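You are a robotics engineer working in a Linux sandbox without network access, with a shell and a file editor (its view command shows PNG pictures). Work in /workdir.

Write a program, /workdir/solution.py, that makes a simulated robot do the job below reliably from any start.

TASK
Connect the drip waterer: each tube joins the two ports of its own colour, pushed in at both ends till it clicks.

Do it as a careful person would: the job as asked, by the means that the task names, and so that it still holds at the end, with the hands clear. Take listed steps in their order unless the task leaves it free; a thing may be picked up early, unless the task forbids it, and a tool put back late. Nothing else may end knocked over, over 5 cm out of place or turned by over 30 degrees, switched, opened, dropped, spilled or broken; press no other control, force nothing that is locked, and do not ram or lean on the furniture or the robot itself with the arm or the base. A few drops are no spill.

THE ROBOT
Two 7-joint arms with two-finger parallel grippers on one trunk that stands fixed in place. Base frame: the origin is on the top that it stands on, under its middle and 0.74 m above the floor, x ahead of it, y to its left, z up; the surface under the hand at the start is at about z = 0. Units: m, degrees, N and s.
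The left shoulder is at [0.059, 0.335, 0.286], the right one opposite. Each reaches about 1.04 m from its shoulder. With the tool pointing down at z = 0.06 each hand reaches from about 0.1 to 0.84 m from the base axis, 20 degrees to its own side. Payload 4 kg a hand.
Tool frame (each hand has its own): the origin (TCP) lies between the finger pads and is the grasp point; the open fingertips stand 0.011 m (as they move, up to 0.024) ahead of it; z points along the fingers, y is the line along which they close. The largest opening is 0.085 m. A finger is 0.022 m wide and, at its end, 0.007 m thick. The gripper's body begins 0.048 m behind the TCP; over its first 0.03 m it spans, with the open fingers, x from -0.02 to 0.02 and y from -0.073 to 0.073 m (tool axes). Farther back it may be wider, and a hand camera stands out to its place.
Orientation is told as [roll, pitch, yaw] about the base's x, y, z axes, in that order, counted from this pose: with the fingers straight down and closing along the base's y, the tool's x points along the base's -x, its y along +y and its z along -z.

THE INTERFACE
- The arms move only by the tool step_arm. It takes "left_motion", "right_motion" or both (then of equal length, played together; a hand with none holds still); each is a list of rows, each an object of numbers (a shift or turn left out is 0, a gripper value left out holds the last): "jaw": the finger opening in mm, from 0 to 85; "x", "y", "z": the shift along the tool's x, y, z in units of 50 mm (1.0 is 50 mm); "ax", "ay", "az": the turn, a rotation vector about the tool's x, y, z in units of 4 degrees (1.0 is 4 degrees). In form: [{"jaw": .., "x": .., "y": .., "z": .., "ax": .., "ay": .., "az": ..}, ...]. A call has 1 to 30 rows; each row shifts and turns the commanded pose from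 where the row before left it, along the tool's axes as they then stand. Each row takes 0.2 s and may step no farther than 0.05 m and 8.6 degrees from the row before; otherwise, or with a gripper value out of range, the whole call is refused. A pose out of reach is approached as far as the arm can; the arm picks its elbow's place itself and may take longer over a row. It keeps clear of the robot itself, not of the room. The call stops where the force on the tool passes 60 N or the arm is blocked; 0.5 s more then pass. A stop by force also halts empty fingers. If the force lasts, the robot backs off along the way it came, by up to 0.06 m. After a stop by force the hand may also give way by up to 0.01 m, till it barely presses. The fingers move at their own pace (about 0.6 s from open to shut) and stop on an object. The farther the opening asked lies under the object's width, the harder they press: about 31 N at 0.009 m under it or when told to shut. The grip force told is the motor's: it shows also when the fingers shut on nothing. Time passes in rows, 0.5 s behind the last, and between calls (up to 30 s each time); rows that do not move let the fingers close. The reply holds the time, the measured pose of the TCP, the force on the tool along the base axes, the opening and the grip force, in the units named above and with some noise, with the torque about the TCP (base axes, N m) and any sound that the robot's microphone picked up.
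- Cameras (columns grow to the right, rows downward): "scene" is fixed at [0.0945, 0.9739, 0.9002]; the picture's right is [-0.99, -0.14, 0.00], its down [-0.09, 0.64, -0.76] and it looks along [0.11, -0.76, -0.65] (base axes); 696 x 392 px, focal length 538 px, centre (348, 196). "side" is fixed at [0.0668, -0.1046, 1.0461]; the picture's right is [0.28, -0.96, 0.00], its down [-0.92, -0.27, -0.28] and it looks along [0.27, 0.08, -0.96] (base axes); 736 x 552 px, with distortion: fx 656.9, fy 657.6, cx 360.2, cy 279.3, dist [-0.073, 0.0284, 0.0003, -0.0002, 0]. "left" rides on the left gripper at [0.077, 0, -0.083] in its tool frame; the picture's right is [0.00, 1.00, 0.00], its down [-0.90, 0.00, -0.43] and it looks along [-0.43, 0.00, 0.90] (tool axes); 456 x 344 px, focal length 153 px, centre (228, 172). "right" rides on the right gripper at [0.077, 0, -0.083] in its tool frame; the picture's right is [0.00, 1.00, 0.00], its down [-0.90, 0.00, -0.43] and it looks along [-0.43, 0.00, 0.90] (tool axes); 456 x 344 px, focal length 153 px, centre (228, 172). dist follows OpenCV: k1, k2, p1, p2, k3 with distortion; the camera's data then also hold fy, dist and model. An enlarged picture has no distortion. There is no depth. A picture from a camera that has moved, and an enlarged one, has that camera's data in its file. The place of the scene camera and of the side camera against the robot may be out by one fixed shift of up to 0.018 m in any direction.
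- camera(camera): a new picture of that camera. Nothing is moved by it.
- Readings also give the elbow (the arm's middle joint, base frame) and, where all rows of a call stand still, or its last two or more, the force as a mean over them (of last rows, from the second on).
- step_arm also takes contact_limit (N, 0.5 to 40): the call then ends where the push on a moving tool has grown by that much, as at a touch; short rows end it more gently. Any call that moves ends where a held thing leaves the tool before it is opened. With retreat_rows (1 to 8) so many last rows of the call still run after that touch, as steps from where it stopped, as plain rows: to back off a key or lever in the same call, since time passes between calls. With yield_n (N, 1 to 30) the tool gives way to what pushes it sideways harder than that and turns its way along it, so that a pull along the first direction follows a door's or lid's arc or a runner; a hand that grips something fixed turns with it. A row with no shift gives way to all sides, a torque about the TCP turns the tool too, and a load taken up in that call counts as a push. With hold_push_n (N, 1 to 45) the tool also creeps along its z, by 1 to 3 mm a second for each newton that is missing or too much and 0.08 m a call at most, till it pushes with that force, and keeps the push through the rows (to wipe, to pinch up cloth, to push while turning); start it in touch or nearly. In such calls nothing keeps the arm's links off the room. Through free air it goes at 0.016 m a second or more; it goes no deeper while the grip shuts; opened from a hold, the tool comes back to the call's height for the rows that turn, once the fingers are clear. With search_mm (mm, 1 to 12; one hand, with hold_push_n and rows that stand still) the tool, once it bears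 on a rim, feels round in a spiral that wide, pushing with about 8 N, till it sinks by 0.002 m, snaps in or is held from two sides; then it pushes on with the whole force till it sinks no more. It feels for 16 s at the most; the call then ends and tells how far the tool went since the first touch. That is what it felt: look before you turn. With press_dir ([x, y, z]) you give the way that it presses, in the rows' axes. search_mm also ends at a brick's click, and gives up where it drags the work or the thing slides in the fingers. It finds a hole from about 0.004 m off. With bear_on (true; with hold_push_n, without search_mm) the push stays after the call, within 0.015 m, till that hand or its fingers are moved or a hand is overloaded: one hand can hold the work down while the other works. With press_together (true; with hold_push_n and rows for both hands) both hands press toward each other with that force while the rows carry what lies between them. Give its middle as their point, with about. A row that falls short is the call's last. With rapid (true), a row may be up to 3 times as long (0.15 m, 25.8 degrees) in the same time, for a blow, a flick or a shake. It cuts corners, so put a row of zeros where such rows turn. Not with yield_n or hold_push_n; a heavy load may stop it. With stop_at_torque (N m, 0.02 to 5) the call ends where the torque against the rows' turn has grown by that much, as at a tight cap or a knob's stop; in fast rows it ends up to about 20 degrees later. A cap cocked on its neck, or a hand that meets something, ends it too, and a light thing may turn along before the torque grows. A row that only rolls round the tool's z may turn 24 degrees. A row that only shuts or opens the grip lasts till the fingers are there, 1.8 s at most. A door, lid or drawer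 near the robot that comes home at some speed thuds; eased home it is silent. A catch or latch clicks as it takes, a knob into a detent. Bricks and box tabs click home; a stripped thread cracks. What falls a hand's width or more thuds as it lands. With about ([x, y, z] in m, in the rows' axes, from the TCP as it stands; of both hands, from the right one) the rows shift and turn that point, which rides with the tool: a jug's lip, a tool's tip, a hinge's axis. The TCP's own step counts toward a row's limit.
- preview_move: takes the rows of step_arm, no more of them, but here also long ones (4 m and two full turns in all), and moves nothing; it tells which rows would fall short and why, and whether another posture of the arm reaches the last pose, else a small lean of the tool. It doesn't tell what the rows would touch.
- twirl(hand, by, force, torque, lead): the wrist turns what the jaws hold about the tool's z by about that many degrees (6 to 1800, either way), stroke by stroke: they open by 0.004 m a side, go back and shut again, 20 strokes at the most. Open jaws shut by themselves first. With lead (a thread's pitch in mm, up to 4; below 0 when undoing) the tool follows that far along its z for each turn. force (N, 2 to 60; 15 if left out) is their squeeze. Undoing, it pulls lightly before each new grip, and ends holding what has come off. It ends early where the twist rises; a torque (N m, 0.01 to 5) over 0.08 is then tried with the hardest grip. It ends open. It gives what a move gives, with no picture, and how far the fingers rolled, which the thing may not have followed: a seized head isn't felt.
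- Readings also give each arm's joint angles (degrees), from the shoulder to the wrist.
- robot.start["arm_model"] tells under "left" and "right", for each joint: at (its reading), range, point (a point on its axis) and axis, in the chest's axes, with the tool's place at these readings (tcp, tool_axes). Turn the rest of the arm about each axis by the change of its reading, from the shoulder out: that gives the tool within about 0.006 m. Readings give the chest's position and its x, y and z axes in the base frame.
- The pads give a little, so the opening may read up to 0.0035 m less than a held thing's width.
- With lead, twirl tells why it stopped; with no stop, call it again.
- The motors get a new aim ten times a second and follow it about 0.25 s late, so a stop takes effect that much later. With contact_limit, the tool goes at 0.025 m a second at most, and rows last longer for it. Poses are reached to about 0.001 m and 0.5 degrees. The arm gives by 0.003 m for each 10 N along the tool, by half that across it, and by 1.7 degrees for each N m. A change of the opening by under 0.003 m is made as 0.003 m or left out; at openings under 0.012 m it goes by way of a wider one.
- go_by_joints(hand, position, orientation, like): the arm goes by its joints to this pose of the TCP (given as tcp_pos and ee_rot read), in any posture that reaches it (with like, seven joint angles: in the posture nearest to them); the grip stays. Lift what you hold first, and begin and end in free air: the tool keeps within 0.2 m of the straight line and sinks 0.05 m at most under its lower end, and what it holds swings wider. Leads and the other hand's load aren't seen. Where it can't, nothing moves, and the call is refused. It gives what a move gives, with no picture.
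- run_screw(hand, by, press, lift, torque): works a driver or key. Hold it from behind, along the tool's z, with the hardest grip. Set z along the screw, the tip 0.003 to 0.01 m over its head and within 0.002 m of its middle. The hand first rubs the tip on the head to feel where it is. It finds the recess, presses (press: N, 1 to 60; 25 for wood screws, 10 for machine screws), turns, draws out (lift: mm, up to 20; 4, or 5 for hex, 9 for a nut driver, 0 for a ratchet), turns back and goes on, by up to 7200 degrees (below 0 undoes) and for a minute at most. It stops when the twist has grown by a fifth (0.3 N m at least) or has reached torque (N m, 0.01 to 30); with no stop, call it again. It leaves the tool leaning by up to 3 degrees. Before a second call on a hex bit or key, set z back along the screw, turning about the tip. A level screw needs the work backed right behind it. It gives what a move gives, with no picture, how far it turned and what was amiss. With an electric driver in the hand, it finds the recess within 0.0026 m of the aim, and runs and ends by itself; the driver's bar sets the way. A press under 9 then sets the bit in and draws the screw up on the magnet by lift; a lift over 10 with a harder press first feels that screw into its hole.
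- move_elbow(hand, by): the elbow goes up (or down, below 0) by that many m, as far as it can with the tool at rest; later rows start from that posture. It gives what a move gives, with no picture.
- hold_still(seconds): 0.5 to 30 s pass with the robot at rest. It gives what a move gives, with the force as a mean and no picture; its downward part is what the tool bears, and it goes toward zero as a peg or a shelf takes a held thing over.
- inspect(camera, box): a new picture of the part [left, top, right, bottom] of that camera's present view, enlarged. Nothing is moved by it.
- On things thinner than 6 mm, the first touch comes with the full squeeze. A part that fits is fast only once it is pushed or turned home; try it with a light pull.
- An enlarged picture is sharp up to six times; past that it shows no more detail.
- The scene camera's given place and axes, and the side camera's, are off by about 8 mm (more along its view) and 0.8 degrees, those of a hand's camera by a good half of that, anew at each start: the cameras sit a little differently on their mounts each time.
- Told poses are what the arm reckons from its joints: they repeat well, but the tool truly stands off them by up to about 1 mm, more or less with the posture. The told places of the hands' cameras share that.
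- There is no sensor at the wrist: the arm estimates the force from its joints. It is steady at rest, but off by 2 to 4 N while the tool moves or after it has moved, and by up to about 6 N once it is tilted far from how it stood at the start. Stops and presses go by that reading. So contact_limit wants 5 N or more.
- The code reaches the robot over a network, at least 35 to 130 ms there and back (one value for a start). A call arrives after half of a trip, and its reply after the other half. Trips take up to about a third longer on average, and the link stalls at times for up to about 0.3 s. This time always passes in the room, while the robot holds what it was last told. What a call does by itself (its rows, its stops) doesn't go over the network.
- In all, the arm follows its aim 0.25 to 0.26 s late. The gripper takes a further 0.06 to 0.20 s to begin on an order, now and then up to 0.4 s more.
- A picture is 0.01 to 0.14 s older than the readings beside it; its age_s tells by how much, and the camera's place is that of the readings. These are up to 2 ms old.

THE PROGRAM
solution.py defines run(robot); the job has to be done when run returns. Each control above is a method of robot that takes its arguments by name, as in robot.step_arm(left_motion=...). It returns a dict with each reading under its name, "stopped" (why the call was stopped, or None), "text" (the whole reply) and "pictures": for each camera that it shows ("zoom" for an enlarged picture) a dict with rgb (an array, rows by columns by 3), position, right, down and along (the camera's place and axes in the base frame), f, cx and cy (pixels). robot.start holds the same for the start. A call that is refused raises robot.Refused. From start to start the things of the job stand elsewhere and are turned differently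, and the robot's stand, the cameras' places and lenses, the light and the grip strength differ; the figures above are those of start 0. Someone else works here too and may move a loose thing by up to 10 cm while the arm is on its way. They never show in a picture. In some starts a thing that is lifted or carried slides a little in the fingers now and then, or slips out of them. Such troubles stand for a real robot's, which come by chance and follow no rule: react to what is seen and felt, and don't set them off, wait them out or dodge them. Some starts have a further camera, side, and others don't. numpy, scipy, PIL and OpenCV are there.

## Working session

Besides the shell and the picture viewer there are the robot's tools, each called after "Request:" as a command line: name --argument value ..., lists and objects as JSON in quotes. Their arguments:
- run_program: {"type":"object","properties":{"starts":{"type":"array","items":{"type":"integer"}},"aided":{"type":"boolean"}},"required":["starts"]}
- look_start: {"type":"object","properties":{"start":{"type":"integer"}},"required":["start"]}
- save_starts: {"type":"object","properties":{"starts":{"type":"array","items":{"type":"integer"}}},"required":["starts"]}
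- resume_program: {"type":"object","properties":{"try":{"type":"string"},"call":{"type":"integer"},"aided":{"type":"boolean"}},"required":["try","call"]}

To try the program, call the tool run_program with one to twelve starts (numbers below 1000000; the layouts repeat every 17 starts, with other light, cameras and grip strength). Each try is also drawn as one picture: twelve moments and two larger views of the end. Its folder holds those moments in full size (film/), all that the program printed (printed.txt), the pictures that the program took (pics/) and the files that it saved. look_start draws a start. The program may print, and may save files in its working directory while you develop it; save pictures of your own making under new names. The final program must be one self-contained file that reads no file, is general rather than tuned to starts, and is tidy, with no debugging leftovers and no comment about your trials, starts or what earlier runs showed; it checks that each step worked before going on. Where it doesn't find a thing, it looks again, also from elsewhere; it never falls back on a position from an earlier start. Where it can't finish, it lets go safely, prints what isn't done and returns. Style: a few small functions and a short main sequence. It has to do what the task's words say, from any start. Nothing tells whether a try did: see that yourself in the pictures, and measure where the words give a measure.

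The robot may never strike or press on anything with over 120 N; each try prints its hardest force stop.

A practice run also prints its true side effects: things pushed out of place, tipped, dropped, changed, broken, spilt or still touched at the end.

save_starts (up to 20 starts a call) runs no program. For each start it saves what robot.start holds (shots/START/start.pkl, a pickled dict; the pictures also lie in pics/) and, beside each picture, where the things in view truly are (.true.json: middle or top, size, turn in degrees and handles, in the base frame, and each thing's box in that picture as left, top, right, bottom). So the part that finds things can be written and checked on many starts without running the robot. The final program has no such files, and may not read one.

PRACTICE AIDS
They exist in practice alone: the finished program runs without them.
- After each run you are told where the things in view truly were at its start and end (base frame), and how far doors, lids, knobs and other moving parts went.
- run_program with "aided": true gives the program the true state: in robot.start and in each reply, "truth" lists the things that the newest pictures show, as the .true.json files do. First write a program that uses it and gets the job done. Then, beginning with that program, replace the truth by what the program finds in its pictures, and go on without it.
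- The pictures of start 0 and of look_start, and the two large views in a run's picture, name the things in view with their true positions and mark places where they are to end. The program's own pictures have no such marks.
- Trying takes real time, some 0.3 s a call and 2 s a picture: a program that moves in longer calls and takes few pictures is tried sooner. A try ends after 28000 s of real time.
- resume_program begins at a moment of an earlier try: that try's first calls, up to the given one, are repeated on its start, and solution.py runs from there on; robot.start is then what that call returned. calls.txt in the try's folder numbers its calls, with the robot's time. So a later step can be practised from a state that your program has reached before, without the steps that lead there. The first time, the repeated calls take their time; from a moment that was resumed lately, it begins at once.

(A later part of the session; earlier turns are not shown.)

```bash
cd /workdir; cat p3.py
```

```text
# ---------------------------------------------------------------- planning

LOOKOUTS = [(0.28, 0.0, 0.38), (0.42, 0.14, 0.38), (0.42, -0.14, 0.38)]
# From where a hand looks at the pump's rings to calibrate its camera: (yaw, tilt, back, up).
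PUMP_VIEWS = [(0, 15, 0.12, 0.14), (-30, 15, 0.11, 0.11), (0, 0, 0.07, 0.12), (30, 15, 0.11, 0.11), (0, 35, 0.08, 0.07)]
# The work area has a wall on its right, and low things stand about on its left.
WORK_HALF_WIDTH, CLUTTER_HEIGHT = 0.462, 0.09
TRAVEL_HEIGHT, CARRY_HEIGHT, STAND_OFF = 0.21, 0.105, 0.026
TUBE_JAW, LOOSE_JAW, COUPLER_JAW, RIM_JAW, WIDE_JAW = 13, 18, 22, 24, 50
RADII = {COUPLER_JAW: COUPLER_RADIUS, TUBE_JAW: TUBE_RADIUS}
TILTS, MOST_TILT, MOST_STEPS, SURE_MATCH = (10, 16, 22, 28), 30, 40, 0.72
# How far back from a planter's face its rim is taken, and at what tilt.
RIM_GRIPS = [(0.023, 7), (0.025, 10), (0.022, 4), (0.026, 14)]

Plan = namedtuple("Plan", "cost lean")
NO_PLAN = Plan(np.inf, None)
# How a hand takes something from the table: floor is the height of what lies under its fingertips.
Grasp = namedtuple("Grasp", "arm point lean jaw floor")


def cheapest(plans):
    return min(plans, key=lambda plan: plan.cost, default=NO_PLAN)


class Table:
    """What is known of the things on the table, and what a hand can do among them."""

    def __init__(self, arms):
        self.arms, self.stations = arms, make_stations()
        self.pump = self.stations[0]
        self.view, self.ends, self.awkward, self.bold = None, [], [], False
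        # Couplers left in a port without a click, and those of which one was heard to pop loose, as (station, colour).
        self.hanging, self.doubtful = [], []

    def open_ports(self, colours=HUES):
        return [(station, colour) for colour in colours for station in self.stations if colour in station.open_ports()]

    def other(self, arm):
        return self.arms[arm is self.arms[0]]

    def partner(self, station, colour):
        return next(other for other in self.stations if colour in other.ports and other is not station)

    def hands_for(self, station, colour):
        """Both arms, the better first: the left one serves the left one of a tube's ports, which leaves the tube in a plain bow."""
        on_left, swap = station.pose[1] > self.partner(station, colour).pose[1], station.failures[colour] % 4 >= 2
        return self.arms if on_left != swap else self.arms[::-1]

    def urgency(self, colour):
        """Sorts the tubes: troublesome ones last, half-done ones first, then those that the others would be plugged in over."""
        ports = self.open_ports([colour])
        lane = np.mean([end.centre[0] for end in self.ends if end.colour == colour] or 0)
        return sum(station.failures[colour] for station, _ in ports) // 3, len(ports), min(self.pump.pose[0] - lane, 0.09)

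    def tasks(self, colour, arm):
        """The loose ends of a tube, each with the station that it belongs in; first the one that suits this arm."""
        stations = sorted((s for s, _ in self.open_ports([colour])), key=lambda s: s.pose[1])
        ends = sorted((e for e in self.ends if e.colour == colour), key=lambda e: e.centre[1] + 0.1 * heading(e.yaw)[1])
        if len(ends) == 1 and ends[0].yaw > 0:
            stations = stations[-1:]
        return sorted(zip(ends, stations), key=lambda task: self.hands_for(task[1], colour)[0] is not arm)

    def gap(self, points, skip=None):
        """The least distance from points to the stations and to the sides of the work area."""
        left = np.maximum(WORK_HALF_WIDTH - points[:, 1], points[:, 2] - CLUTTER_HEIGHT).min()
        right = WORK_HALF_WIDTH + points[:, 1].min()
        return min([left, right] + [s.gap(points) for s in self.stations if s is not skip and s.pose is not None])

    def trouble(self, arm, places, lean, skip=None):
        """How awkward these places are for a hand at this lean: 0 is at ease, over 1 will not do."""
        axes = attitude(*lean)
        tight = (0.02 - min(self.gap(HAND @ axes.T + place, skip) for place in places)) / 0.016
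        tight = max(0, tight, (0.27 - np.linalg.norm(places[0] - 0.31 * axes[:, 2] - self.other(arm).shoulder)) / 0.05)
        return tight if tight > 1 else max([tight] + [arm.posture(place, lean)[1] for place in places])

    def easiest(self, arm, options, skip=None):
        """The best plan among (penalty, places, lean) options."""
        best = NO_PLAN
        for penalty, places, lean in sorted(options, key=lambda option: option[0]):
            if penalty < best.cost and (trouble := self.trouble(arm, places, lean, skip)) <= 1:
                best = cheapest([best, Plan(penalty + trouble, lean)])
        return best

    def plan_push(self, arm, station, colour, tilt):
        """How a hand at this tilt can bring a coupler up to a port and push it home."""
        yaw, options = station.pose[2], []
        seat = station.port(colour) - (COUPLER_HALF + 0.002) * heading(yaw)
        if tilt < station.least_tilt or self.gap(seat - np.outer([0.03, 0.045, 0.06], heading(yaw)), station) < 0.008:
            return NO_PLAN
        for roll in (0, 8, -8, 16, -16, 24, -24):
            place = seat - 0.022 * attitude(yaw, tilt, roll)[:, 2]
            options.append((abs(roll) / 50, [place, place - STAND_OFF * heading(yaw)], (yaw, tilt, roll)))
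        return self.easiest(arm, options, station)

    def plan_grip(self, arm, point, yaw, jaw, floor):
        """How a hand can take a coupler or a tube just to move it."""
        tilts, rolls = ((10, 0, 20, -10), (0, 8, -8, 15, -15)) if jaw == COUPLER_JAW and not floor else ((0, 10, -10), (0,))
        leans = [(arm.natural(yaw), tilt, roll) for tilt in tilts for roll in rolls]
        return self.easiest(arm, [(abs(lean[1] - tilts[0]) / 40 + abs(lean[2]) / 20, [grip_place(point, lean, jaw, floor)], lean)
                                  for lean in leans])

    def push_costs(self, arm, station, colour):
        """The tilts at which a hand can serve a port, with what each costs."""
        costs = {tilt: self.plan_push(arm, station, colour, tilt).cost + abs(tilt - 16) / 60 for tilt in TILTS}
        return {tilt: cost for tilt, cost in costs.items() if cost < np.inf}

    def taker(self, station, colour):
        """The better of the arms that can serve a port, with its push costs; (None, None) if neither can."""
        takers = ((arm, self.push_costs(arm, station, colour)) for arm in self.hands_for(station, colour))
        return next((taker for taker in takers if taker[1]), (None, None))

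    def plan_pick(self, arm, end, push_costs):
        """How a hand can take a coupler so that it can then plug it in, without turning the long way round."""
        if abs(arm.natural(end.yaw)) > 200:
            return NO_PLAN
        leans = [(arm.natural(end.yaw), tilt, roll) for tilt in push_costs for roll in (0, 8, -8)]
        return self.easiest(arm, [(push_costs[lean[1]] + abs(lean[2]) / 20, [grip_place(end.centre, lean, COUPLER_JAW)], lean)
                                  for lean in leans])

    def misses_at(self, point):
        return sum(np.linalg.norm(point - spot) < 0.008 for spot in self.awkward)

    def others(self, colour):
        return tube_map(self.view, [other for other in HUES if other != colour])

    def bows(self):
        """Where the tubes lie that are plugged in at both ends."""
        return tube_map(self.view, [colour for colour in HUES if not self.open_ports([colour])])

    def is_free(self, point, yaw, colour, jaw):
        """Whether the fingers have room on both sides of a coupler or tube here, and have not failed here before."""
        return not self.misses_at(point) and not crowded(self.view, self.others(colour), point, yaw, RADII[jaw], jaw)

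    def crossings(self, end):
        """Where an end's tube runs under a bow, as (point, yaw), from the coupler back."""
        bows = self.bows()
        return [(point, yaw) for point, yaw in trace(self.view, end)
                if crosses(self.view, bows, point - 0.005 * heading(yaw), point + 0.005 * heading(yaw))]

    def snag(self, end, station):
        """The last crossing under a bow that this end would be wound round on the way to its port, or None."""
        port = station.port(end.colour) - 0.04 * heading(station.pose[2])
        if not self.bold and crosses(self.view, self.bows(), end.centre, port):
            return next((point for point, yaw in self.crossings(end)[::-1] if (port - point) @ heading(yaw) < 0), None)
        return None

    def handholds(self, end, partner, snag):
        """Where an end can be taken, as (point, yaw, jaw, floor): by its coupler, if need be above a tube beside it, or by its tube."""
        body = COUPLER_HALF * heading(end.yaw)
        covered = crosses(self.view, self.others(end.colour), end.centre - body, end.centre + body, 2 * COUPLER_RADIUS + TUBE_RADIUS)
        if snag is None and self.misses_at(end.centre) < 2 and not covered:
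            floor = 0 if self.is_free(end.centre, end.yaw, end.colour, COUPLER_JAW) else 1.7 * TUBE_RADIUS
            yield end.centre, end.yaw, COUPLER_JAW, floor
        for point, yaw in itertools.islice(trace(self.view, end), 1, None):
            behind_snag = snag is None or np.linalg.norm(point - end.centre) > np.linalg.norm(snag - end.centre) + 0.02
            near_plug = end.colour in partner.joined and np.linalg.norm(point - partner.port(end.colour)) < 0.14
            in_sight = self.view.sample(self.view.tint(end.colour), point + np.outer([-0.008, 0, 0.008], heading(yaw))).min() > 0.25
            if behind_snag and in_sight and not near_plug and self.is_free(point, yaw, end.colour, TUBE_JAW):
                yield point, yaw, TUBE_JAW, 0

    def plan_shift(self, end, station):
        """A way to move an end to where it is easy to take: (grasp, resting place), or None.

        A tube that runs under a bow is not carried over one, and a snagged end is drawn out backwards.
        """
        def is_allowed(spot):
            return ((snag is None or np.linalg.norm(spot - snag) > np.linalg.norm(point - end.centre) + 0.05)
                    and not (fenced and crosses(self.view, bows, point, spot)))

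        taker, _ = self.taker(station, end.colour)
        snag, bows, fenced = self.snag(end, station), self.bows(), self.crossings(end) and not self.bold
        for point, yaw, jaw, floor in self.handholds(end, self.partner(station, end.colour), snag) if taker else ():
            options = []
            for arm, turn in itertools.product(self.arms, (0, 180)):
                cost, lean = self.plan_grip(arm, point, yaw + turn, jaw, floor)
                if lean:
                    keeps_hold = arm is taker and turn == 0 and jaw == COUPLER_JAW
                    options.append((cost + 3 * max(0, -arm.side * point[1]) - keeps_hold, Grasp(arm, point, lean, jaw, floor)))
            for _, grasp in sorted(options, key=lambda option: option[0])[:3]:
                if rest := self.resting_place(grasp, end, station, is_allowed):
                    return grasp, rest
        return None

    def open_spots(self, grasp, end, station, is_allowed):
        """Where a held end can be taken without pulling on its other end, as (turn, centre), the handiest first."""
        others, partner = self.others(end.colour), self.partner(station, end.colour)
        anchor, behind = partner.port(end.colour), (grasp.point - end.centre) * [1, 1, 0]
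        spans = np.linalg.norm([end.centre - anchor, station.port(end.colour) - anchor], axis=1)
        tether = spans.max() if end.colour in partner.joined else 1
        leash = max(np.linalg.norm(grasp.point - anchor), tether - np.linalg.norm(behind))
        patch, options = lattice(np.arange(-0.07, 0.04, 0.003), np.arange(-0.03, 0.031, 0.003), [0]), []
        for centre in lattice(np.arange(0.22, 0.41, 0.02), np.arange(-0.3, 0.31, 0.02), [COUPLER_RADIUS]):
            distance = np.linalg.norm((centre - end.centre)[:2])
            if 0.03 < distance < 0.3 and np.linalg.norm(centre - anchor) < tether and self.gap(centre[None]) > 0.06:
                for turn in range(-90, 91, 30):
                    spot = centre + behind @ frame(turn)
                    if np.linalg.norm(spot - anchor) < leash and is_allowed(spot):
                        crowding = self.view.sample(others, centre + patch @ frame(end.yaw + turn)).mean()
                        cost = distance + abs(turn) / 900 + abs(centre[0] - 0.34) / 2 + abs(centre[1]) / 4 + 3 * crowding
                        options.append((cost, turn, centre))
        return [option[1:] for option in sorted(options, key=lambda option: option[0])]

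    def resting_place(self, grasp, end, station, is_allowed=lambda spot: True):
        """Where an end that is held with this grasp can be laid down so that it is easy to take: (end, place, lean), or None."""
        others, behind = self.others(end.colour), (grasp.point - end.centre) * [1, 1, 0]
        taker, costs = self.taker(station, end.colour)
        for turn, centre in self.open_spots(grasp, end, station, is_allowed)[:200] if taker else ():
            laid, lean = End(end.colour, centre, end.yaw + turn), (grasp.lean[0] + turn, np.clip(grasp.lean[1], -10, 28), 0)
            place = grip_place(centre + behind @ frame(turn), lean, COUPLER_JAW, grasp.floor)
            if (not crowded(self.view, others, centre, laid.yaw, COUPLER_RADIUS, COUPLER_JAW + 8)
                    and self.trouble(grasp.arm, [place], lean) < 0.9
                    and self.plan_pick(taker, laid, costs).cost < min(costs.values()) + 0.9):
                log("   rest at", centre[:2], round(laid.yaw))  #D
                return laid, place, lean
        return None

    def roomier_poses(self, planter):
        """For each small turn of a planter, the place within a little way of its home that leaves a hand most room at its ports."""
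        def merit(pose):
            hands = [(HAND - [0, 0, 0.022]) @ attitude(pose[2], 12, roll).T for roll in (0, -12 * outward)]
            room = min(max(self.gap(hand + planter.port(colour, pose) - back * heading(pose[2]), planter) for hand in hands)
                       for colour in planter.open_ports() for back in (0.02, 0.046))
            return min(room, 0.025) - np.linalg.norm(planter.at([0.065, 0, 0], pose) - middle) / 10

        def is_clear(pose):
            return (planter.at(outline, pose)[:, 0].max() < farthest
                    and all(self.gap(planter.at(outline, p), planter) > 0.003 for p in np.linspace(planter.pose, pose, 6)[1:]))

        footprint = lattice(np.linspace(0, 0.13, 14), np.linspace(-0.08, 0.08, 17), [0.03])
        outline = np.array([p for p in footprint if p[0] in (0, 0.13) or abs(p[1]) == 0.08])
        farthest = max(s.at(lattice(*zip(*s.boxes()[0])))[:, 0].max() for s in self.stations) + 0.016
        outward, middle = np.sign(planter.pose[1]), planter.at([0.065, 0, 0], planter.home)
        for yaw in planter.home[2] - outward * np.arange(0, 25, 4):
< truncated lines 236-409 >
...ddle + [-0.12, 0, 0.2], [0, 15, 0])
        arm.mount, pump.pose = fit_mount(views, pump, (fingers, tips))
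        arm.calibrated = True

    def survey(self):
        """Find the open ports and the loose couplers, looking from further places while any is missing."""
        table, seen, found = self.table, set(), []
        for lookout in LOOKOUTS:
            view = self.overlook(lookout)
            if lookout is LOOKOUTS[0]:
                table.view = view
                table.hanging = [(s, c) for s, c in table.open_ports() if s.failures[c] and plug_cover(view, s, c) > 0.7]
            self.check_plugs(view)
            for station in table.stations:
                pose, colours = locate(view, station)
                if colours and station not in seen:
                    seen.add(station)
                    station.update(pose, colours)
                if station.pose is not None:
                    view.blank(station)
            if self.gather_ends(view, found) and all(station in seen for station, _ in table.open_ports()):
                return
        log("   weak survey", [s.name for s in seen], [(e.colour, e.centre[:2], round(e.yaw), round(m, 2)) for e, m in found if 0.5 < m < 0.75])  #D
        self.guess_ends(found)
        if any(station.pose is None for station in table.stations):
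            self.use(table.other(self.arm))
            raise Setback("a planter or the canister was not found")

    def check_plugs(self, view):
        """Take back as open any port whose coupler is no longer in it."""
        for station in self.table.stations:
            for colour in [colour for colour in station.joined if shows_open(view, station, colour)]:
                print(f"The {colour} tube has come out of the {station.name}.")
                station.joined.remove(colour)
                self.table.doubtful.clear()

    def gather_ends(self, view, found):
        """Add the couplers of a view to those found, if need be also half-covered ones; tells whether that makes enough."""
        colours = [colour for colour in HUES if self.table.open_ports([colour])]
        found += [fit for colour in colours for fit in spot_couplers(view, colour)]
        if not self.keep_ends(found, SURE_MATCH):
            mended = view.mended()
            found += [fit for colour in colours for fit in spot_couplers(mended, colour) if fit[1] > SURE_MATCH]
        return self.keep_ends(found, SURE_MATCH)

    def guess_ends(self, found):
        """Make up for missing ends by following their tubes from the other end, or else with poor matches."""
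        table = self.table
        known = table.ends + [End(colour, s.port(colour) - COUPLER_HALF * heading(s.pose[2]), s.pose[2])
                              for s in table.stations for colour in s.joined]
        counts = Counter(end.colour for end in known)
        guesses = [far_end(table.view, end) for end in known if counts[end.colour] == 1]
        log("   traced", [e and (e.colour, e.centre[:2], round(e.yaw)) for e in guesses])  #D
        self.keep_ends(found + [(end, SURE_MATCH) for end in guesses if end], 0.55)

    def keep_ends(self, found, least):
        """Take the best matches as the loose ends, one for each open port; tells whether there are enough."""
        ends = self.table.ends = []
        for end, match in sorted(found, key=lambda fit: -fit[1]):
            known = [other for other in ends if other.colour == end.colour]
            if (match > least and len(known) < len(self.table.open_ports([end.colour]))
                    and all(np.linalg.norm(other.centre - end.centre) > 0.02 for other in known)):
                ends.append(end)
        return len(ends) == len(self.table.open_ports())

    # Handling

    def hover(self, arm, place, lean):
        self.use(arm)
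        arm.fly(place * [1, 1, 0] + TRAVEL_HEIGHT * UP, lean, 0.2)
        arm.jaw(40)
        arm.fly(place + 0.065 * UP, lean)
        arm.rest()

    def pick(self, grasp, end):
        """Look closely at an end and take it from the table; returns how its coupler sits in the fingers, if that is what they hold."""
        arm, point, lean, jaw, floor = grasp
        self.table.awkward.append(point)
        self.hover(arm, grip_place(point, lean, jaw, floor), lean)
        view = arm.look(point, 5)
        if jaw == TUBE_JAW:
            return arm.grip(grip_place(centre_on_tube(view, end.colour, point, lean[0]), lean, jaw), lean, jaw, 2 * TUBE_RADIUS)
        near, match = fit_coupler(view, end.colour, point)
        turn = (near.yaw - end.yaw + 180) % 360 - 180
        log("   close", (near.centre - end.centre)[:2] * 1000, round(turn, 1), round(match, 2))  #D
        if match < (0.6 if floor else 0.75) or abs(turn) > 20 or np.linalg.norm(near.centre - point) > 0.012:
            raise Setback("the coupler does not lie as it seemed to")
        hold = clasp(arm, near.centre, (lean[0] + turn, *lean[1:]), jaw, floor)
        self.table.awkward.pop()
        return hold

    def carry(self, arm, place, lean):
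        """Lift what the hand holds and bring it to carrying height over a place, round the stations."""
        width = arm.opening
        if arm.glide(arm.place * [1, 1, 0] + CARRY_HEIGHT * UP, contact_limit=15)["stopped"]:
            raise Setback("the tube is caught or has slipped out")
        start, goal = np.r_[arm.place, arm.lean], np.r_[place[:2], CARRY_HEIGHT, lean]

        def margin(route):
            poses = np.vstack([np.linspace(a, b, 8) for a, b in zip(route, route[1:])])[2:-2]
            return min(0.02, min(self.table.gap(pose[:3] + HAND @ attitude(*pose[3:]).T) for pose in poses))

        routes = [[start, goal]] + [[start, start + (goal - start) * share + [-back, 0, up, 0, 0, 0], goal]
                                    for back, up, share in itertools.product((0.04, 0.08, 0.12), (0, 0.05), (0.5, 0.8, 0.2))]
        route = max(routes, key=margin)
        if margin(route) < 0.02 or len(route) > 2: log("   route", len(route), round(margin(route), 3))  #D
        for pose in route[1:]:
            arm.fly(pose[:3], pose[3:], 0.1)
            if arm.opening < width - 0.002:
                raise Setback("it slipped out of the fingers")

    def stand_off(self, arm, hold, station, colour):
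        """The place and lean at which a hand holds its coupler level, or nearly, a little way before a port."""
        for off in 0, -3, 3, -6, 6:
            tilt = np.clip(hold.tilt + off, station.least_tilt, MOST_TILT)
            if abs(tilt - hold.tilt) < 6.5 and (lean := self.table.plan_push(arm, station, colour, tilt).lean):
                centre = station.port(colour) - (STAND_OFF + COUPLER_HALF) * heading(lean[0]) - 0.001 * UP
                return centre - attitude(*lean) @ hold.offset, lean
        raise Setback("the coupler sits askew in the fingers")

    def line_up(self, arm, hold, station, colour):
        """Go to the stand-off, and again if the coupler has turned in the fingers; returns how it then sits in them."""
        for _ in range(3):
            if arm.glide(*self.stand_off(arm, hold, station, colour), contact_limit=10)["stopped"]:
                raise Setback("the hand was stopped in front of the port")
            arm.rest()
            before, hold = hold, check_hold(arm, hold)
            if abs(hold.tilt - before.tilt) < 4:
                return hold
        raise Setback("the coupler keeps turning in the fingers")

    def plug(self, arm, hold, station, colour):
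        self.carry(arm, *self.stand_off(arm, hold, station, colour))
        for _ in range(2):
            hold = self.line_up(arm, hold, station, colour)
            if push_home(arm, hold, station, colour):
                station.joined.add(colour)
                return
        raise Setback(f"the {colour} coupler did not click home")

    def lay_down(self, arm, place, lean):
        self.carry(arm, place, lean)
        arm.glide(place, lean, contact_limit=8)

    def let_go(self):
        """Open the fingers, widely where there is room, and lift the hand clear."""
        arm = self.arm
        if arm.place[2] < TRAVEL_HEIGHT - 0.02:
            roomy = self.table.gap(arm.place + HAND @ arm.axes.T) > 0.022
            arm.jaw(max(WIDE_JAW if roomy else COUPLER_JAW, min(85, arm.opening * 1000 + 6)))
            arm.glide(arm.place - 0.02 * arm.axes[:, 2])
            arm.glide(arm.place + 0.045 * UP)
            arm.fly(arm.place * [1, 1, 0] + TRAVEL_HEIGHT * UP, arm.lean)

    # Whole steps

    def connect(self, arm, hold, station, colour):
        """Plug in the coupler that a hand has just taken, or else lay it down again."""
        origin = None, arm.place, arm.lean
        try:
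            self.plug(arm, secure(arm, hold), station, colour)
        except Setback as setback:
            log("   trouble:", setback)  #D
            station.failures[colour] += 1
            if arm.opening > 0.01:
                held = End(colour, arm.place + arm.axes @ hold.offset, arm.lean[0])
                rest = self.table.resting_place(Grasp(arm, held.centre, arm.lean, COUPLER_JAW, 0), held, station)
                self.lay_down(arm, *(rest or origin)[1:])
            raise

    def shift(self, end, station, grasp, rest):
        """Move an end that can't be plugged in from where it lies; if the same hand can then do it, it grips anew and goes on."""
        log("shift", end.colour, end.centre[:2], round(end.yaw), grasp.arm.name, grasp.point[:2], np.round(grasp.lean), grasp.jaw, grasp.floor)  #D
        arm, (laid, place, lean) = grasp.arm, rest
        station.failures[end.colour] += 0.5
        hold = self.pick(grasp, end)
        self.lay_down(arm, place, lean)
        new = self.table.plan_pick(arm, laid, self.table.push_costs(arm, station, end.colour)).lean
        if hold and new and abs(new[0] - lean[0]) < 1:
            log("connect", laid.colour, laid.centre[:2], "to", station.name, arm.name, np.round(new), "regrip")  #D
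            self.connect(arm, regrip(arm, laid, new), station, end.colour)

    def reseat(self, station, colour, arm, tilt):
        """Draw out a coupler that may not be latched and plug it in anew. A doubtful one that does not pop was the loose one."""
        log("reseat", colour, station.name, arm.name, tilt)  #D
        table, ahead = self.table, heading(station.pose[2])
        station.failures[colour] += 1
        lean = table.plan_push(arm, station, colour, tilt).lean
        hold = Hold(np.array([0, 0, 0.02]), tilt)
        place = station.port(colour) - (COUPLER_HALF + 0.005) * ahead - attitude(*lean) @ hold.offset
        self.hover(arm, place, lean)
        arm.grip(place, lean, COUPLER_JAW, 2 * COUPLER_RADIUS)
        reply = arm.draw_out(arm.place - 0.02 * ahead)
        if colour in station.joined:
            station.joined.remove(colour)
            table.doubtful = [plug for plug in table.doubtful if plug != (station, colour) and "pop" in str(reply.get("heard"))]
        if reply["stopped"]:
            raise Setback(f"the {colour} coupler did not come out of the {station.name}")
        self.plug(arm, check_hold(arm, hold), station, colour)

    def nudge(self, planter, arm, start, goal):
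        """Take a planter by its outer rim and slide it a little way; the second move makes up for how far the arm gave."""
        planter.failures["nudge"] += 1
        self.hover(arm, *start)
        arm.grip(*start, RIM_JAW, RIM_WIDTH)
        planter.handled = True
        for _ in range(2):
            if arm.glide(*goal, pace=0.003)["stopped"]:
                raise Setback(f"the {planter.name} did not come along")
            arm.rest()
            log("   slid", (arm.place - goal[0]) * 1000, arm.force, arm.opening)  #D

    def take_step(self):
        """Advance the job; where nothing can be tried, take fewer precautions next time and look with the other hand."""
        self.idle = 0 if self.advance() else self.idle + 1
        self.table.bold = self.idle > 0
        if self.idle:
            self.table.awkward.clear()
            self.use(self.table.other(self.arm))

    def advance(self):
        """Do the next thing that brings the job nearer its end; tells whether there was any."""
        table = self.table
        for planter in table.stations[2:]:
            if way := table.plan_nudge(planter):
                self.nudge(planter, *way)
                return True
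        for station, colour in table.hanging + table.doubtful:
            arm, costs = table.taker(station, colour)
            if arm and station.failures[colour] < 5:
                self.reseat(station, colour, arm, min(costs, key=costs.get))
                return True
        return any(self.work_on(colour) for colour in sorted(HUES, key=table.urgency))

    def work_on(self, colour):
        """Plug in an end of this tube, or else move one to where it can be taken; tells whether either could be tried."""
        table = self.table
        tasks = table.tasks(colour, self.arm)
        for choice, (end, station) in itertools.product((0, 1), tasks):
            arm = table.hands_for(station, colour)[choice]
            if table.is_free(end.centre, end.yaw, colour, COUPLER_JAW) and table.snag(end, station) is None:
                if lean := table.plan_pick(arm, end, table.push_costs(arm, station, colour)).lean:
                    log("connect", end.colour, end.centre[:2], "to", station.name, arm.name, np.round(lean))  #D
                    self.connect(arm, self.pick(Grasp(arm, end.centre, lean, COUPLER_JAW, 0), end), station, colour)
                    return True
            log("   no plan for", end.colour, end.centre[:2], round(end.yaw), station.name, arm.name, "" if table.is_free(end.centre, end.yaw, colour, COUPLER_JAW) else "crowded", table.snag(end, station))  #D
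        for end, station in tasks:
            if way := table.plan_shift(end, station):
                self.shift(end, station, *way)
                return True
        return False


@contextmanager
def setbacks_told(robot):
    """A failed step, a refused move or a picture that makes no sense ends only that step."""
    try:
        yield
    except (Setback, robot.Refused, ValueError, cv2.error) as setback:
        print("Setback:", setback)


def run(robot):
    job = Job(robot)
    for _ in range(MOST_STEPS):
        with setbacks_told(robot):
            job.let_go()
            job.look_over()
            if not (job.table.open_ports() or job.table.doubtful) or job.idle > 2:
                break
            job.take_step()
    with setbacks_told(robot):
        job.let_go()
        job.arm.park()
    print(" " * 3100)  #D
    missing = [f"the {colour} tube is not plugged into the {station.name}" for station, colour in job.table.open_ports()]
    missing += [f"the {colour} tube may be loose in the {station.name}" for station, colour in job.table.doubtful]
    print(f"Not done: {'; '.join(missing)}." if missing else "Every tube has clicked home at both ends.")
```

```bash
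cd /workdir; sed -n 236,410p p3.py
```

```text
            poses = [np.r_[(middle + way * heading(outward * bearing) - 0.065 * heading(yaw))[:2], yaw]
                     for way in (0.02, 0.03, 0.042) for bearing in range(70, 141, 10)]
            yield from sorted(filter(is_clear, poses), key=merit)[-1:]

    def service_cost(self, station, pose):
        """What the most awkward open port of a station would cost the hand that serves it, were the station at this pose."""
        now, station.pose = station.pose, pose
        costs = [min(np.mean([self.plan_push(arm, station, colour, tilt).cost for tilt in TILTS[:2]]) + 0.6 * rank
                     for rank, arm in enumerate(self.hands_for(station, colour))) for colour in station.open_ports()]
        station.pose = now
        return max(costs, default=0)

    def plan_nudge(self, planter):
        """How a hand can slide a hemmed-in planter to where its ports can be served: (arm, start, goal), or None.

        It takes the front end of the outer rim and leans away from the leaves, differently at each try.
        """
        if planter.failures["nudge"] == len(RIM_GRIPS) or self.service_cost(planter, planter.pose) < 1.6:
            return None
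        arm, (depth, tilt) = self.arms[int(planter.pose[1] < 0)], RIM_GRIPS[planter.failures["nudge"]]
        rim = [depth, arm.side * RIM_OFFSET, SOIL_HEIGHT]
        options = [(self.service_cost(planter, pose) + abs(abs(pose[2] - planter.home[2]) - 14) / 50, pose)
                   for pose in self.roomier_poses(planter)]
        log("   nudge options", [(round(p[2]), round(c, 2)) for c, p in options])  #D
        for cost, pose in sorted(options, key=lambda option: option[0]):
            for turn, sign in (0, 1), (180, -1):
                leans = [(arm.natural(p[2] + turn), sign * tilt, 0) for p in (planter.pose, pose)]
                way = [(grip_place(planter.at(rim, p), lean, RIM_JAW, SOIL_HEIGHT - 0.001), lean)
                       for p, lean in zip((planter.pose, pose), leans)]
                if cost < np.inf and all(self.trouble(arm, [place], lean, planter) <= 1 for place, lean in way):
                    log("   nudge from", planter.pose, "to", pose, np.round(leans[0]))  #D
                    self.goal = pose  #D
                    return arm, *way
        return None


# ---------------------------------------------------------------- handling a coupler

def clasp(arm, centre, lean, jaw, floor=0.0):
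    """Grip a coupler just behind its middle; returns how it sits in the fingers."""
    arm.grip(grip_place(centre - 0.002 * heading(lean[0]), lean, jaw, floor), lean, jaw, 2 * COUPLER_RADIUS, 0.0012)
    return Hold(arm.axes.T @ (centre - arm.place) * [1, 0, 1], lean[1])


def regrip(arm, end, lean):
    """Take a firm grip on a coupler that has just been set down; it stays between the fingers so that it can't spring away."""
    arm.jaw(LOOSE_JAW)
    arm.glide(grip_place(end.centre, arm.lean, LOOSE_JAW), contact_limit=8)
    arm.rest(0.5)
    likely = end.centre + 0.005 * heading(end.yaw)
    near, match = fit_coupler(arm.look(likely, 4), end.colour, likely)
    ahead, aside, _ = frame(end.yaw) @ (near.centre - end.centre)
    log("   caged", round(ahead * 1000, 1), round(aside * 1000, 1), round((near.yaw - end.yaw + 180) % 360 - 180), round(match, 2))  #D
    if match < 0.6 or abs(ahead) > 0.014 or abs(aside) > 0.005:
        raise Setback("the coupler has got away from between the fingers")
    return clasp(arm, end.centre + ahead * heading(end.yaw), lean, LOOSE_JAW)


def check_hold(arm, hold):
    hold, match = sight_hold(arm.look(arm.place + arm.axes @ hold.offset, 6), arm.place, arm.axes, hold)
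    if match < 0.4:
        raise Setback("the coupler is not seen in the fingers")
    return hold


def secure(arm, hold):
    """See how a coupler that is still on the table sits in the fingers, and take it again if it is askew or too far along."""
    centre, axis = arm.place + arm.axes @ hold.offset, heading(arm.lean[0])
    view = arm.look(centre, 6)
    seen, match = sight_hold(view, arm.place, arm.axes, hold)
    ahead = (view.onto(view.project(arm.place + arm.axes @ seen.offset), centre, UP) - centre) @ axis
    if match > 0.58 and abs(ahead) < 0.004:
        return seen
    log("   again", round(ahead * 1000, 1), round(match, 2))  #D
    return check_hold(arm, clasp(arm, centre + np.clip(ahead, -0.009, 0.009) * axis, arm.lean, LOOSE_JAW))


def press(arm, seat, ahead):
    """Push the held coupler on, a little past its seat; if its stem meets the rim, feel for the socket.

    A hand that leans back dips as it gives to the load, which would wedge the stem, so the push is aimed a little upward.
    """
    arm.glide(seat - 0.005 * ahead, pace=0.001, contact_limit=8)
    short = (seat - arm.place) @ ahead
    log("   in", np.round(frame(arm.lean[0]) @ (arm.place - seat) * 1000, 1), arm.force, "RIM" * int(short > STEM_LENGTH - 0.002))  #D
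    if short > STEM_LENGTH - 0.002:
        arm.step([{}] * 3, hold_push_n=18, search_mm=5, press_dir=(arm.axes.T @ ahead).tolist())
        return
    beyond = arm.place + (short + 0.005) * (ahead + 0.6 * np.tan(np.radians(arm.lean[1])) * UP)
    if not arm.glide(beyond, pace=0.0015, contact_limit=24)["stopped"]:
        log("   full", np.round(frame(arm.lean[0]) @ (arm.place - seat) * 1000, 1), arm.force)  #D
        arm.glide(arm.place - (beyond - arm.place))


def push_home(arm, hold, station, colour):
    """Push the held coupler into the port before it; tells whether it clicked and bore a light pull, and draws it out if not."""
    lean, ahead, clicks = arm.lean, heading(arm.lean[0]), arm.clicks
    port = sight_socket(arm.look(station.port(colour), 6), colour, station.port(colour), lean[0], lean[2])
    if port is None:
        raise Setback(f"the {colour} port is not where it was")
    seat = port - COUPLER_HALF * ahead - attitude(*lean) @ hold.offset
    arm.glide(seat - (STEM_LENGTH + 0.005) * ahead, lean)
    arm.rest(0.5)
    arm.glide(seat - (STEM_LENGTH + 0.002) * ahead, lean)
    press(arm, seat, ahead)
    log("   pushed", np.round(frame(lean[0]) @ (arm.place - seat) * 1000, 1), arm.force, "snap" if arm.clicks > clicks else None)  #D
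    if arm.opening < 0.01:
        raise Setback(f"the {colour} coupler slipped out of the fingers")
    home = arm.place
    arm.glide(home - 0.004 * ahead)
    log("   pulled", round((home - arm.place) @ ahead * 1000, 1), round(arm.force @ ahead, 1))  #D
    if arm.clicks > clicks and (home - arm.place) @ ahead < 0.002:
        return True
    arm.look(arm.place + arm.axes @ hold.offset, 6)  #D
    arm.draw_out(seat - STAND_OFF * ahead)
    return False


# ---------------------------------------------------------------- the job

class Job:
    """The steps that change the table. One arm works while the other is parked."""

    def __init__(self, robot):
        self.arm, self.idle = Arm(robot, "left"), 0
        self.table = Table([self.arm, Arm(robot, "right")])

    # Looking

    def use(self, arm):
        if arm is not self.arm:
            self.arm.park()
        self.arm = arm
        if not arm.calibrated:
            self.calibrate(arm)

    def look_over(self):
        if self.arm.popped:
            self.table.doubtful = [(station, colour) for station in self.table.stations for colour in sorted(station.joined)]
            self.arm.popped = False
        if self.table.pump.pose is None:
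            self.find_pump()
        self.use(self.arm)
        self.survey()

    def overlook(self, lookout):
        self.arm.fly(lookout, [0, 12, 0], 0.2)
        self.arm.rest()
        return self.arm.panorama()

    def find_pump(self):
        self.table.arms[1].park()
        for lookout in LOOKOUTS:
            pose, colours = locate(self.overlook(lookout), self.table.pump)
            if len(colours) >= 3:
                self.table.pump.pose = pose
                return
        raise Setback("the pump was not found")

    def calibrate(self, arm):
        """Measure how the camera sits on the hand, from the pump's rings and from the fingers themselves."""
        pump, views = self.table.pump, []
        middle = pump.at([0, 0, PORT_HEIGHT])
        arm.fly(middle + [-0.16, 0, 0.22], [0, 15, 0], 0.2)
        arm.jaw(15)
        tips = arm.place + arm.axes @ [0.011, 0, 0.012]
        fingers = arm.look(tips, 6)
        arm.jaw(85)
        for yaw, tilt, back, up in PUMP_VIEWS:
            yaw += pump.pose[2]
            arm.fly(middle - back * heading(yaw) + up * UP, [yaw, tilt, 0])
            arm.rest(0.8)
            views.append(arm.look(middle, 2.4))
        arm.fly(middle + [-0.12, 0, 0.2], [0, 15, 0])
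        arm.mount, pump.pose = fit_mount(views, pump, (fingers, tips))
```

```bash
cd /workdir; cat p2.py; ls runs/041_start165; cat runs/041_start165/printed.txt; ls runs/041_start165/pics | wc -l
```

```text
# ---------------------------------------------------------------- moving

# How far out each elbow is at ease, and how far it may go: there is a wall on the right.
ELBOW_ROOM = {"left": (0.40, 0.62), "right": (0.355, 0.39)}


def hand_outline():
    """Points on the outside of a slightly open gripper and of its camera, in tool axes."""
    depth, half_x, half_y = np.array([(-0.2, 0.05, 0.05), (-0.10, 0.045, 0.05), (-0.078, 0.045, 0.067), (-0.075, 0.02, 0.067),
                                      (-0.067, 0.02, 0.067), (-0.027, 0.02, 0.042), (-0.013, 0.013, 0.028),
                                      (0.012, 0.011, 0.025), (0.024, 0.011, 0.018)]).T
    border = [p for p in lattice(np.linspace(-1, 1, 3), np.linspace(-1, 1, 9)) if np.abs(p).max() == 1]
    gripper = [(a * np.interp(z, depth, half_x), b * np.interp(z, depth, half_y), z)
               for z in np.arange(0.024, -0.2, -0.008) for a, b in border]
    return np.vstack([gripper, lattice(np.linspace(0.05, 0.11, 5), np.linspace(-0.03, 0.03, 5), [-0.11, -0.065])])


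HAND = hand_outline()


def grip_place(point, lean, jaw, floor=0.0):
    """Where the TCP goes for the fingertips to straddle a point and all but touch what lies under it."""
    axes = attitude(*lean)
    tips = lattice([-0.011, 0.011], np.array([-1, 1]) * (jaw / 2000 + 0.007), [0.024]) @ axes.T
    return point + axes[:, 2] * (floor + 0.001 - tips[:, 2].min() - point[2]) / axes[2, 2]


class Arm:
    """One arm with its hand and camera."""

    def __init__(self, robot, name):
        self.robot, self.name, self.side = robot, name, 1 if name == "left" else -1
        self.model = {key: np.array(value) for key, value in robot.start["arm_model"][name].items()}
        self.chest = np.array(robot.start["chest position"])
        self.shoulder = self.chest + self.model["point"][1]
        self.mount, self.calibrated, self.clicks, self.popped = np.zeros(6), False, 0, False
        self.gains = white_balance(robot.start["pictures"][name]["rgb"])
        self.read(robot.start)
        self.lean = np.array([robot.start[name + "_ee_rot"][2], 0.0, 0.0])

    def read(self, reply):
        self.place = np.array(reply[self.name + "_tcp_pos"])
        self.axes = Rotation.from_euler("xyz", reply[self.name + "_ee_rot"], degrees=True).as_matrix() @ FINGERS_DOWN
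        self.force = np.array(reply[self.name + "_force"])  #D
        self.opening = reply[self.name + "_opening"]
        self.clicks += "snap" in str(reply.get("heard"))
        self.popped |= "pop" in str(reply.get("heard"))
        if (reply.get("stopped") or reply.get("heard") not in (None, "snap")) and "sank and bears" not in str(reply.get("stopped")): log("     >", str(reply.get("stopped"))[:80], reply.get("heard"), self.place, self.force, reply["time"])  #D
        return reply

    def natural(self, yaw):
        """The same heading, counted the way round that this wrist can turn."""
        return self.side * ((self.side * yaw + 45) % 360 - 45)

    def forward(self, joints):
        """The tool's place and axes, and the elbow's place, at these joint angles."""
        model, turn, shift = self.model, np.eye(3), self.chest
        turns = Rotation.from_rotvec(model["axis"] * (joints - model["at"])[:, None], degrees=True).as_matrix()
        for k, (point, own) in enumerate(zip(model["point"], turns)):
            if k == 3:
                elbow = turn @ point + shift
            shift, turn = shift + turn @ (point - own @ point), turn @ own
        return turn @ model["tcp"] + shift, turn @ model["tool_axes"].T, elbow

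    def strain(self, q, elbow):
        """How near a posture comes to each of its bounds: 0 is at ease, 1 is as far as it should go."""
        ease, limit = ELBOW_ROOM[self.name]
        outward = (elbow[1] * self.side - ease) / (limit - ease)
        return np.maximum(0, [(45 - q[5]) / 22, (q[5] - 95) / 16, (abs(q[6]) - 135) / 25, (q[3] - 130) / 11, outward])

    def posture(self, place, lean):
        """Joint angles for a pose, with the elbow in and the wrist well bent, and their strain."""
        axes = attitude(*lean)

        def cost(q):
            p, a, elbow = self.forward(q)
            strain = self.strain(q, elbow)
            return np.r_[(p - place) * 1000, (a - axes).ravel() * 80, strain * 0.3, max(strain[-1] - 1, 0) * 100, (q[2] + 15) * 0.003]

        low, high = (self.model["range"] + [3, -3]).T
        low[2], high[2], low[5] = -70, 20, 15
        wrist = place - 0.31 * axes[:, 2] - self.shoulder
        bearing = np.degrees(np.arctan2(wrist[1], wrist[0]))
        seed = np.clip([-self.side * bearing - 13, 30, -15, 100, 20, 60, 177 - self.side * (lean[0] - bearing)], low + 1, high - 1)
        fit = least_squares(cost, seed, bounds=(low, high), x_scale=10.0, xtol=1e-4, ftol=1e-4, max_nfev=80)
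        return fit.x, np.abs(fit.fun[:12]).max() + self.strain(fit.x, self.forward(fit.x)[2]).max()

    def fly(self, place, lean, stride=0.13):
        """Go through free air along a straight line, in short hops between chosen postures."""
        start, goal = np.r_[self.place, self.lean], np.r_[place, lean]
        count = int(max(np.linalg.norm((goal - start)[:3]) / stride, np.abs(goal - start)[3:].max() / 50)) + 1
        for aim in np.linspace(start, goal, count + 1)[1:]:
            joints, _ = self.posture(aim[:3], aim[3:])
            reached, axes, _ = self.forward(joints)
            angles = Rotation.from_matrix(axes @ FINGERS_DOWN).as_euler("xyz", degrees=True)
            try:
                reply = self.robot.go_by_joints(hand=self.name, position=reached.tolist(),
                                                orientation=angles.tolist(), like=joints.tolist())
            except self.robot.Refused as refusal:
                raise Setback(f"the {self.name} arm found no way: {refusal}")
            self.lean = aim[3:]
            if self.read(reply)["stopped"]:
                raise Setback(f"the {self.name} arm was stopped: {reply['stopped']}")

    def glide(self, place, lean=None, pace=0.02, **options):
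        """Move the tool in a straight line, by at most pace a row, turning it to a lean if one is given."""
        turn = np.zeros(3)
        if lean is not None:
            self.lean, turn = np.array(lean, float), Rotation.from_matrix(self.axes.T @ attitude(*lean)).as_rotvec()
        shift, rows = place - self.place, []
        count = min(30, int(max(np.linalg.norm(shift) / pace, np.degrees(np.linalg.norm(turn)) / 6)) + 1)
        for k in range(count):
            axes = self.axes @ Rotation.from_rotvec(turn * k / count).as_matrix()
            row = np.r_[axes.T @ shift / 0.05, np.degrees(turn) / 4] / count
            rows.append(dict(zip(("x", "y", "z", "ax", "ay", "az"), row.tolist())))
        return self.step(rows, **options)

    def step(self, rows, **options):
        return self.read(self.robot.step_arm(**{self.name + "_motion": rows}, **options))

    def jaw(self, millimetres):
        return self.step([{"jaw": millimetres}, {}])

    def grip(self, place, lean, jaw, width, give=0.0035):
        """Come down along the fingers to a place and shut them there on something of this width, which may give a little."""
        self.jaw(jaw)
        above = [place - 0.02 * attitude(*lean)[:, 2]] if self.place[2] > place[2] + 0.03 else []
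        for aim in above + [place]:
            self.glide(aim, lean, pace=0.004, contact_limit=8)
            self.rest(0.5)
            miss = self.place - aim  #D
            if np.linalg.norm(self.place - aim) > 0.0035:
                log("   down", miss * 1000, self.force)  #D
                raise Setback("the fingers met something on their way down")
        if self.jaw(0)["stopped"]:
            raise Setback("the fingers met something as they shut")
        log("   grip", self.opening, np.round(miss * 1000, 1), self.force)  #D
        if not width - give < self.opening < width + 0.0022:
            raise Setback(f"the fingers shut to {self.opening * 1000:.1f} mm")

    def draw_out(self, place):
        """Draw a held coupler out of its port; the pop of its latch is then no cause for doubt."""
        popped, reply = self.popped, self.glide(place, pace=0.001, contact_limit=15)
        self.popped = popped
        return reply

    def park(self):
        self.fly([0.52, 0.36 * self.side, 0.57], [35 * self.side, 25, 0], 0.2)

    def rest(self, seconds=0.6):
        self.read(self.robot.hold_still(seconds=seconds))

    def enlarge(self, box):
        picture = self.robot.inspect(camera=self.name, box=box)["pictures"]["zoom"]
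        return {**picture, "rgb": picture["rgb"].astype(np.float32) * self.gains}

    def look(self, point, zoom):
        """An enlarged view about a point in the room."""
        local = self.axes.T @ (point - self.place) - [0.077, 0, -0.083]
        depth, half = max(local @ [-0.43, 0, 0.903], 0.01), np.array([228, 172]) / zoom
        middle = np.clip([228, 172] + 153 * np.array([local[1], local @ [-0.903, 0, -0.43]]) / depth, half, [456, 344] - half)
        return View(self.enlarge([int(round(v)) for v in (*(middle - half), *(middle + half))]), self.mount)

    def panorama(self):
        """One sharp view of all that lies in front of the fingers, pieced together from enlarged pictures."""
        whole, f, centre = np.zeros((688, 1368, 3), np.float32), 459.0, np.array([684.0, 516.0])
        for top, left in itertools.product((0, 114), (0, 152, 304)):
            tile = self.enlarge([left, top, left + 152, top + 115])
            scale = f / tile["f"]
            shift = centre - 0.5 - scale * (np.array([tile["cx"], tile["cy"]]) - 0.5)
            cv2.warpAffine(tile["rgb"], np.c_[np.eye(2) * scale, shift], whole.shape[1::-1], whole, borderMode=cv2.BORDER_TRANSPARENT)
        return View({**tile, "rgb": whole, "f": f, "cx": centre[0], "cy": centre[1]}, self.mount)
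calls.txt
film
film.png
pics
printed.txt
solution.py
Setback: the yellow coupler did not click home
Setback: the fingers met something on their way down
Setback: the coupler sits askew in the fingers
Setback: the fingers met something on their way down
Setback: the fingers met something on their way down
Setback: the coupler sits askew in the fingers
Setback: the coupler sits askew in the fingers
Setback: the coupler sits askew in the fingers
Setback: the coupler sits askew in the fingers
Setback: the coupler sits askew in the fingers
Setback: the coupler sits askew in the fingers
Setback: the coupler sits askew in the fingers
Setback: the coupler sits askew in the fingers
Setback: the coupler sits askew in the fingers
Setback: the coupler sits askew in the fingers
Setback: the coupler sits askew in the fingers
Setback: the coupler sits askew in the fingers
Setback: the coupler sits askew in the fingers
Setback: the coupler sits askew in the fingers
Setback: the coupler sits askew in the fingers
Setback: the coupler sits askew in the fingers
Setback: the coupler sits askew in the fingers
Setback: the coupler sits askew in the fingers
Setback: the coupler sits askew in the fingers
Setback: the coupler sits askew in the fingers
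Setback: the coupler sits askew in the fingers
Setback: the coupler sits askew in the fingers
Setback: the coupler sits askew in the fingers
Not done: the yellow tube is not plugged into the pump.
746
```

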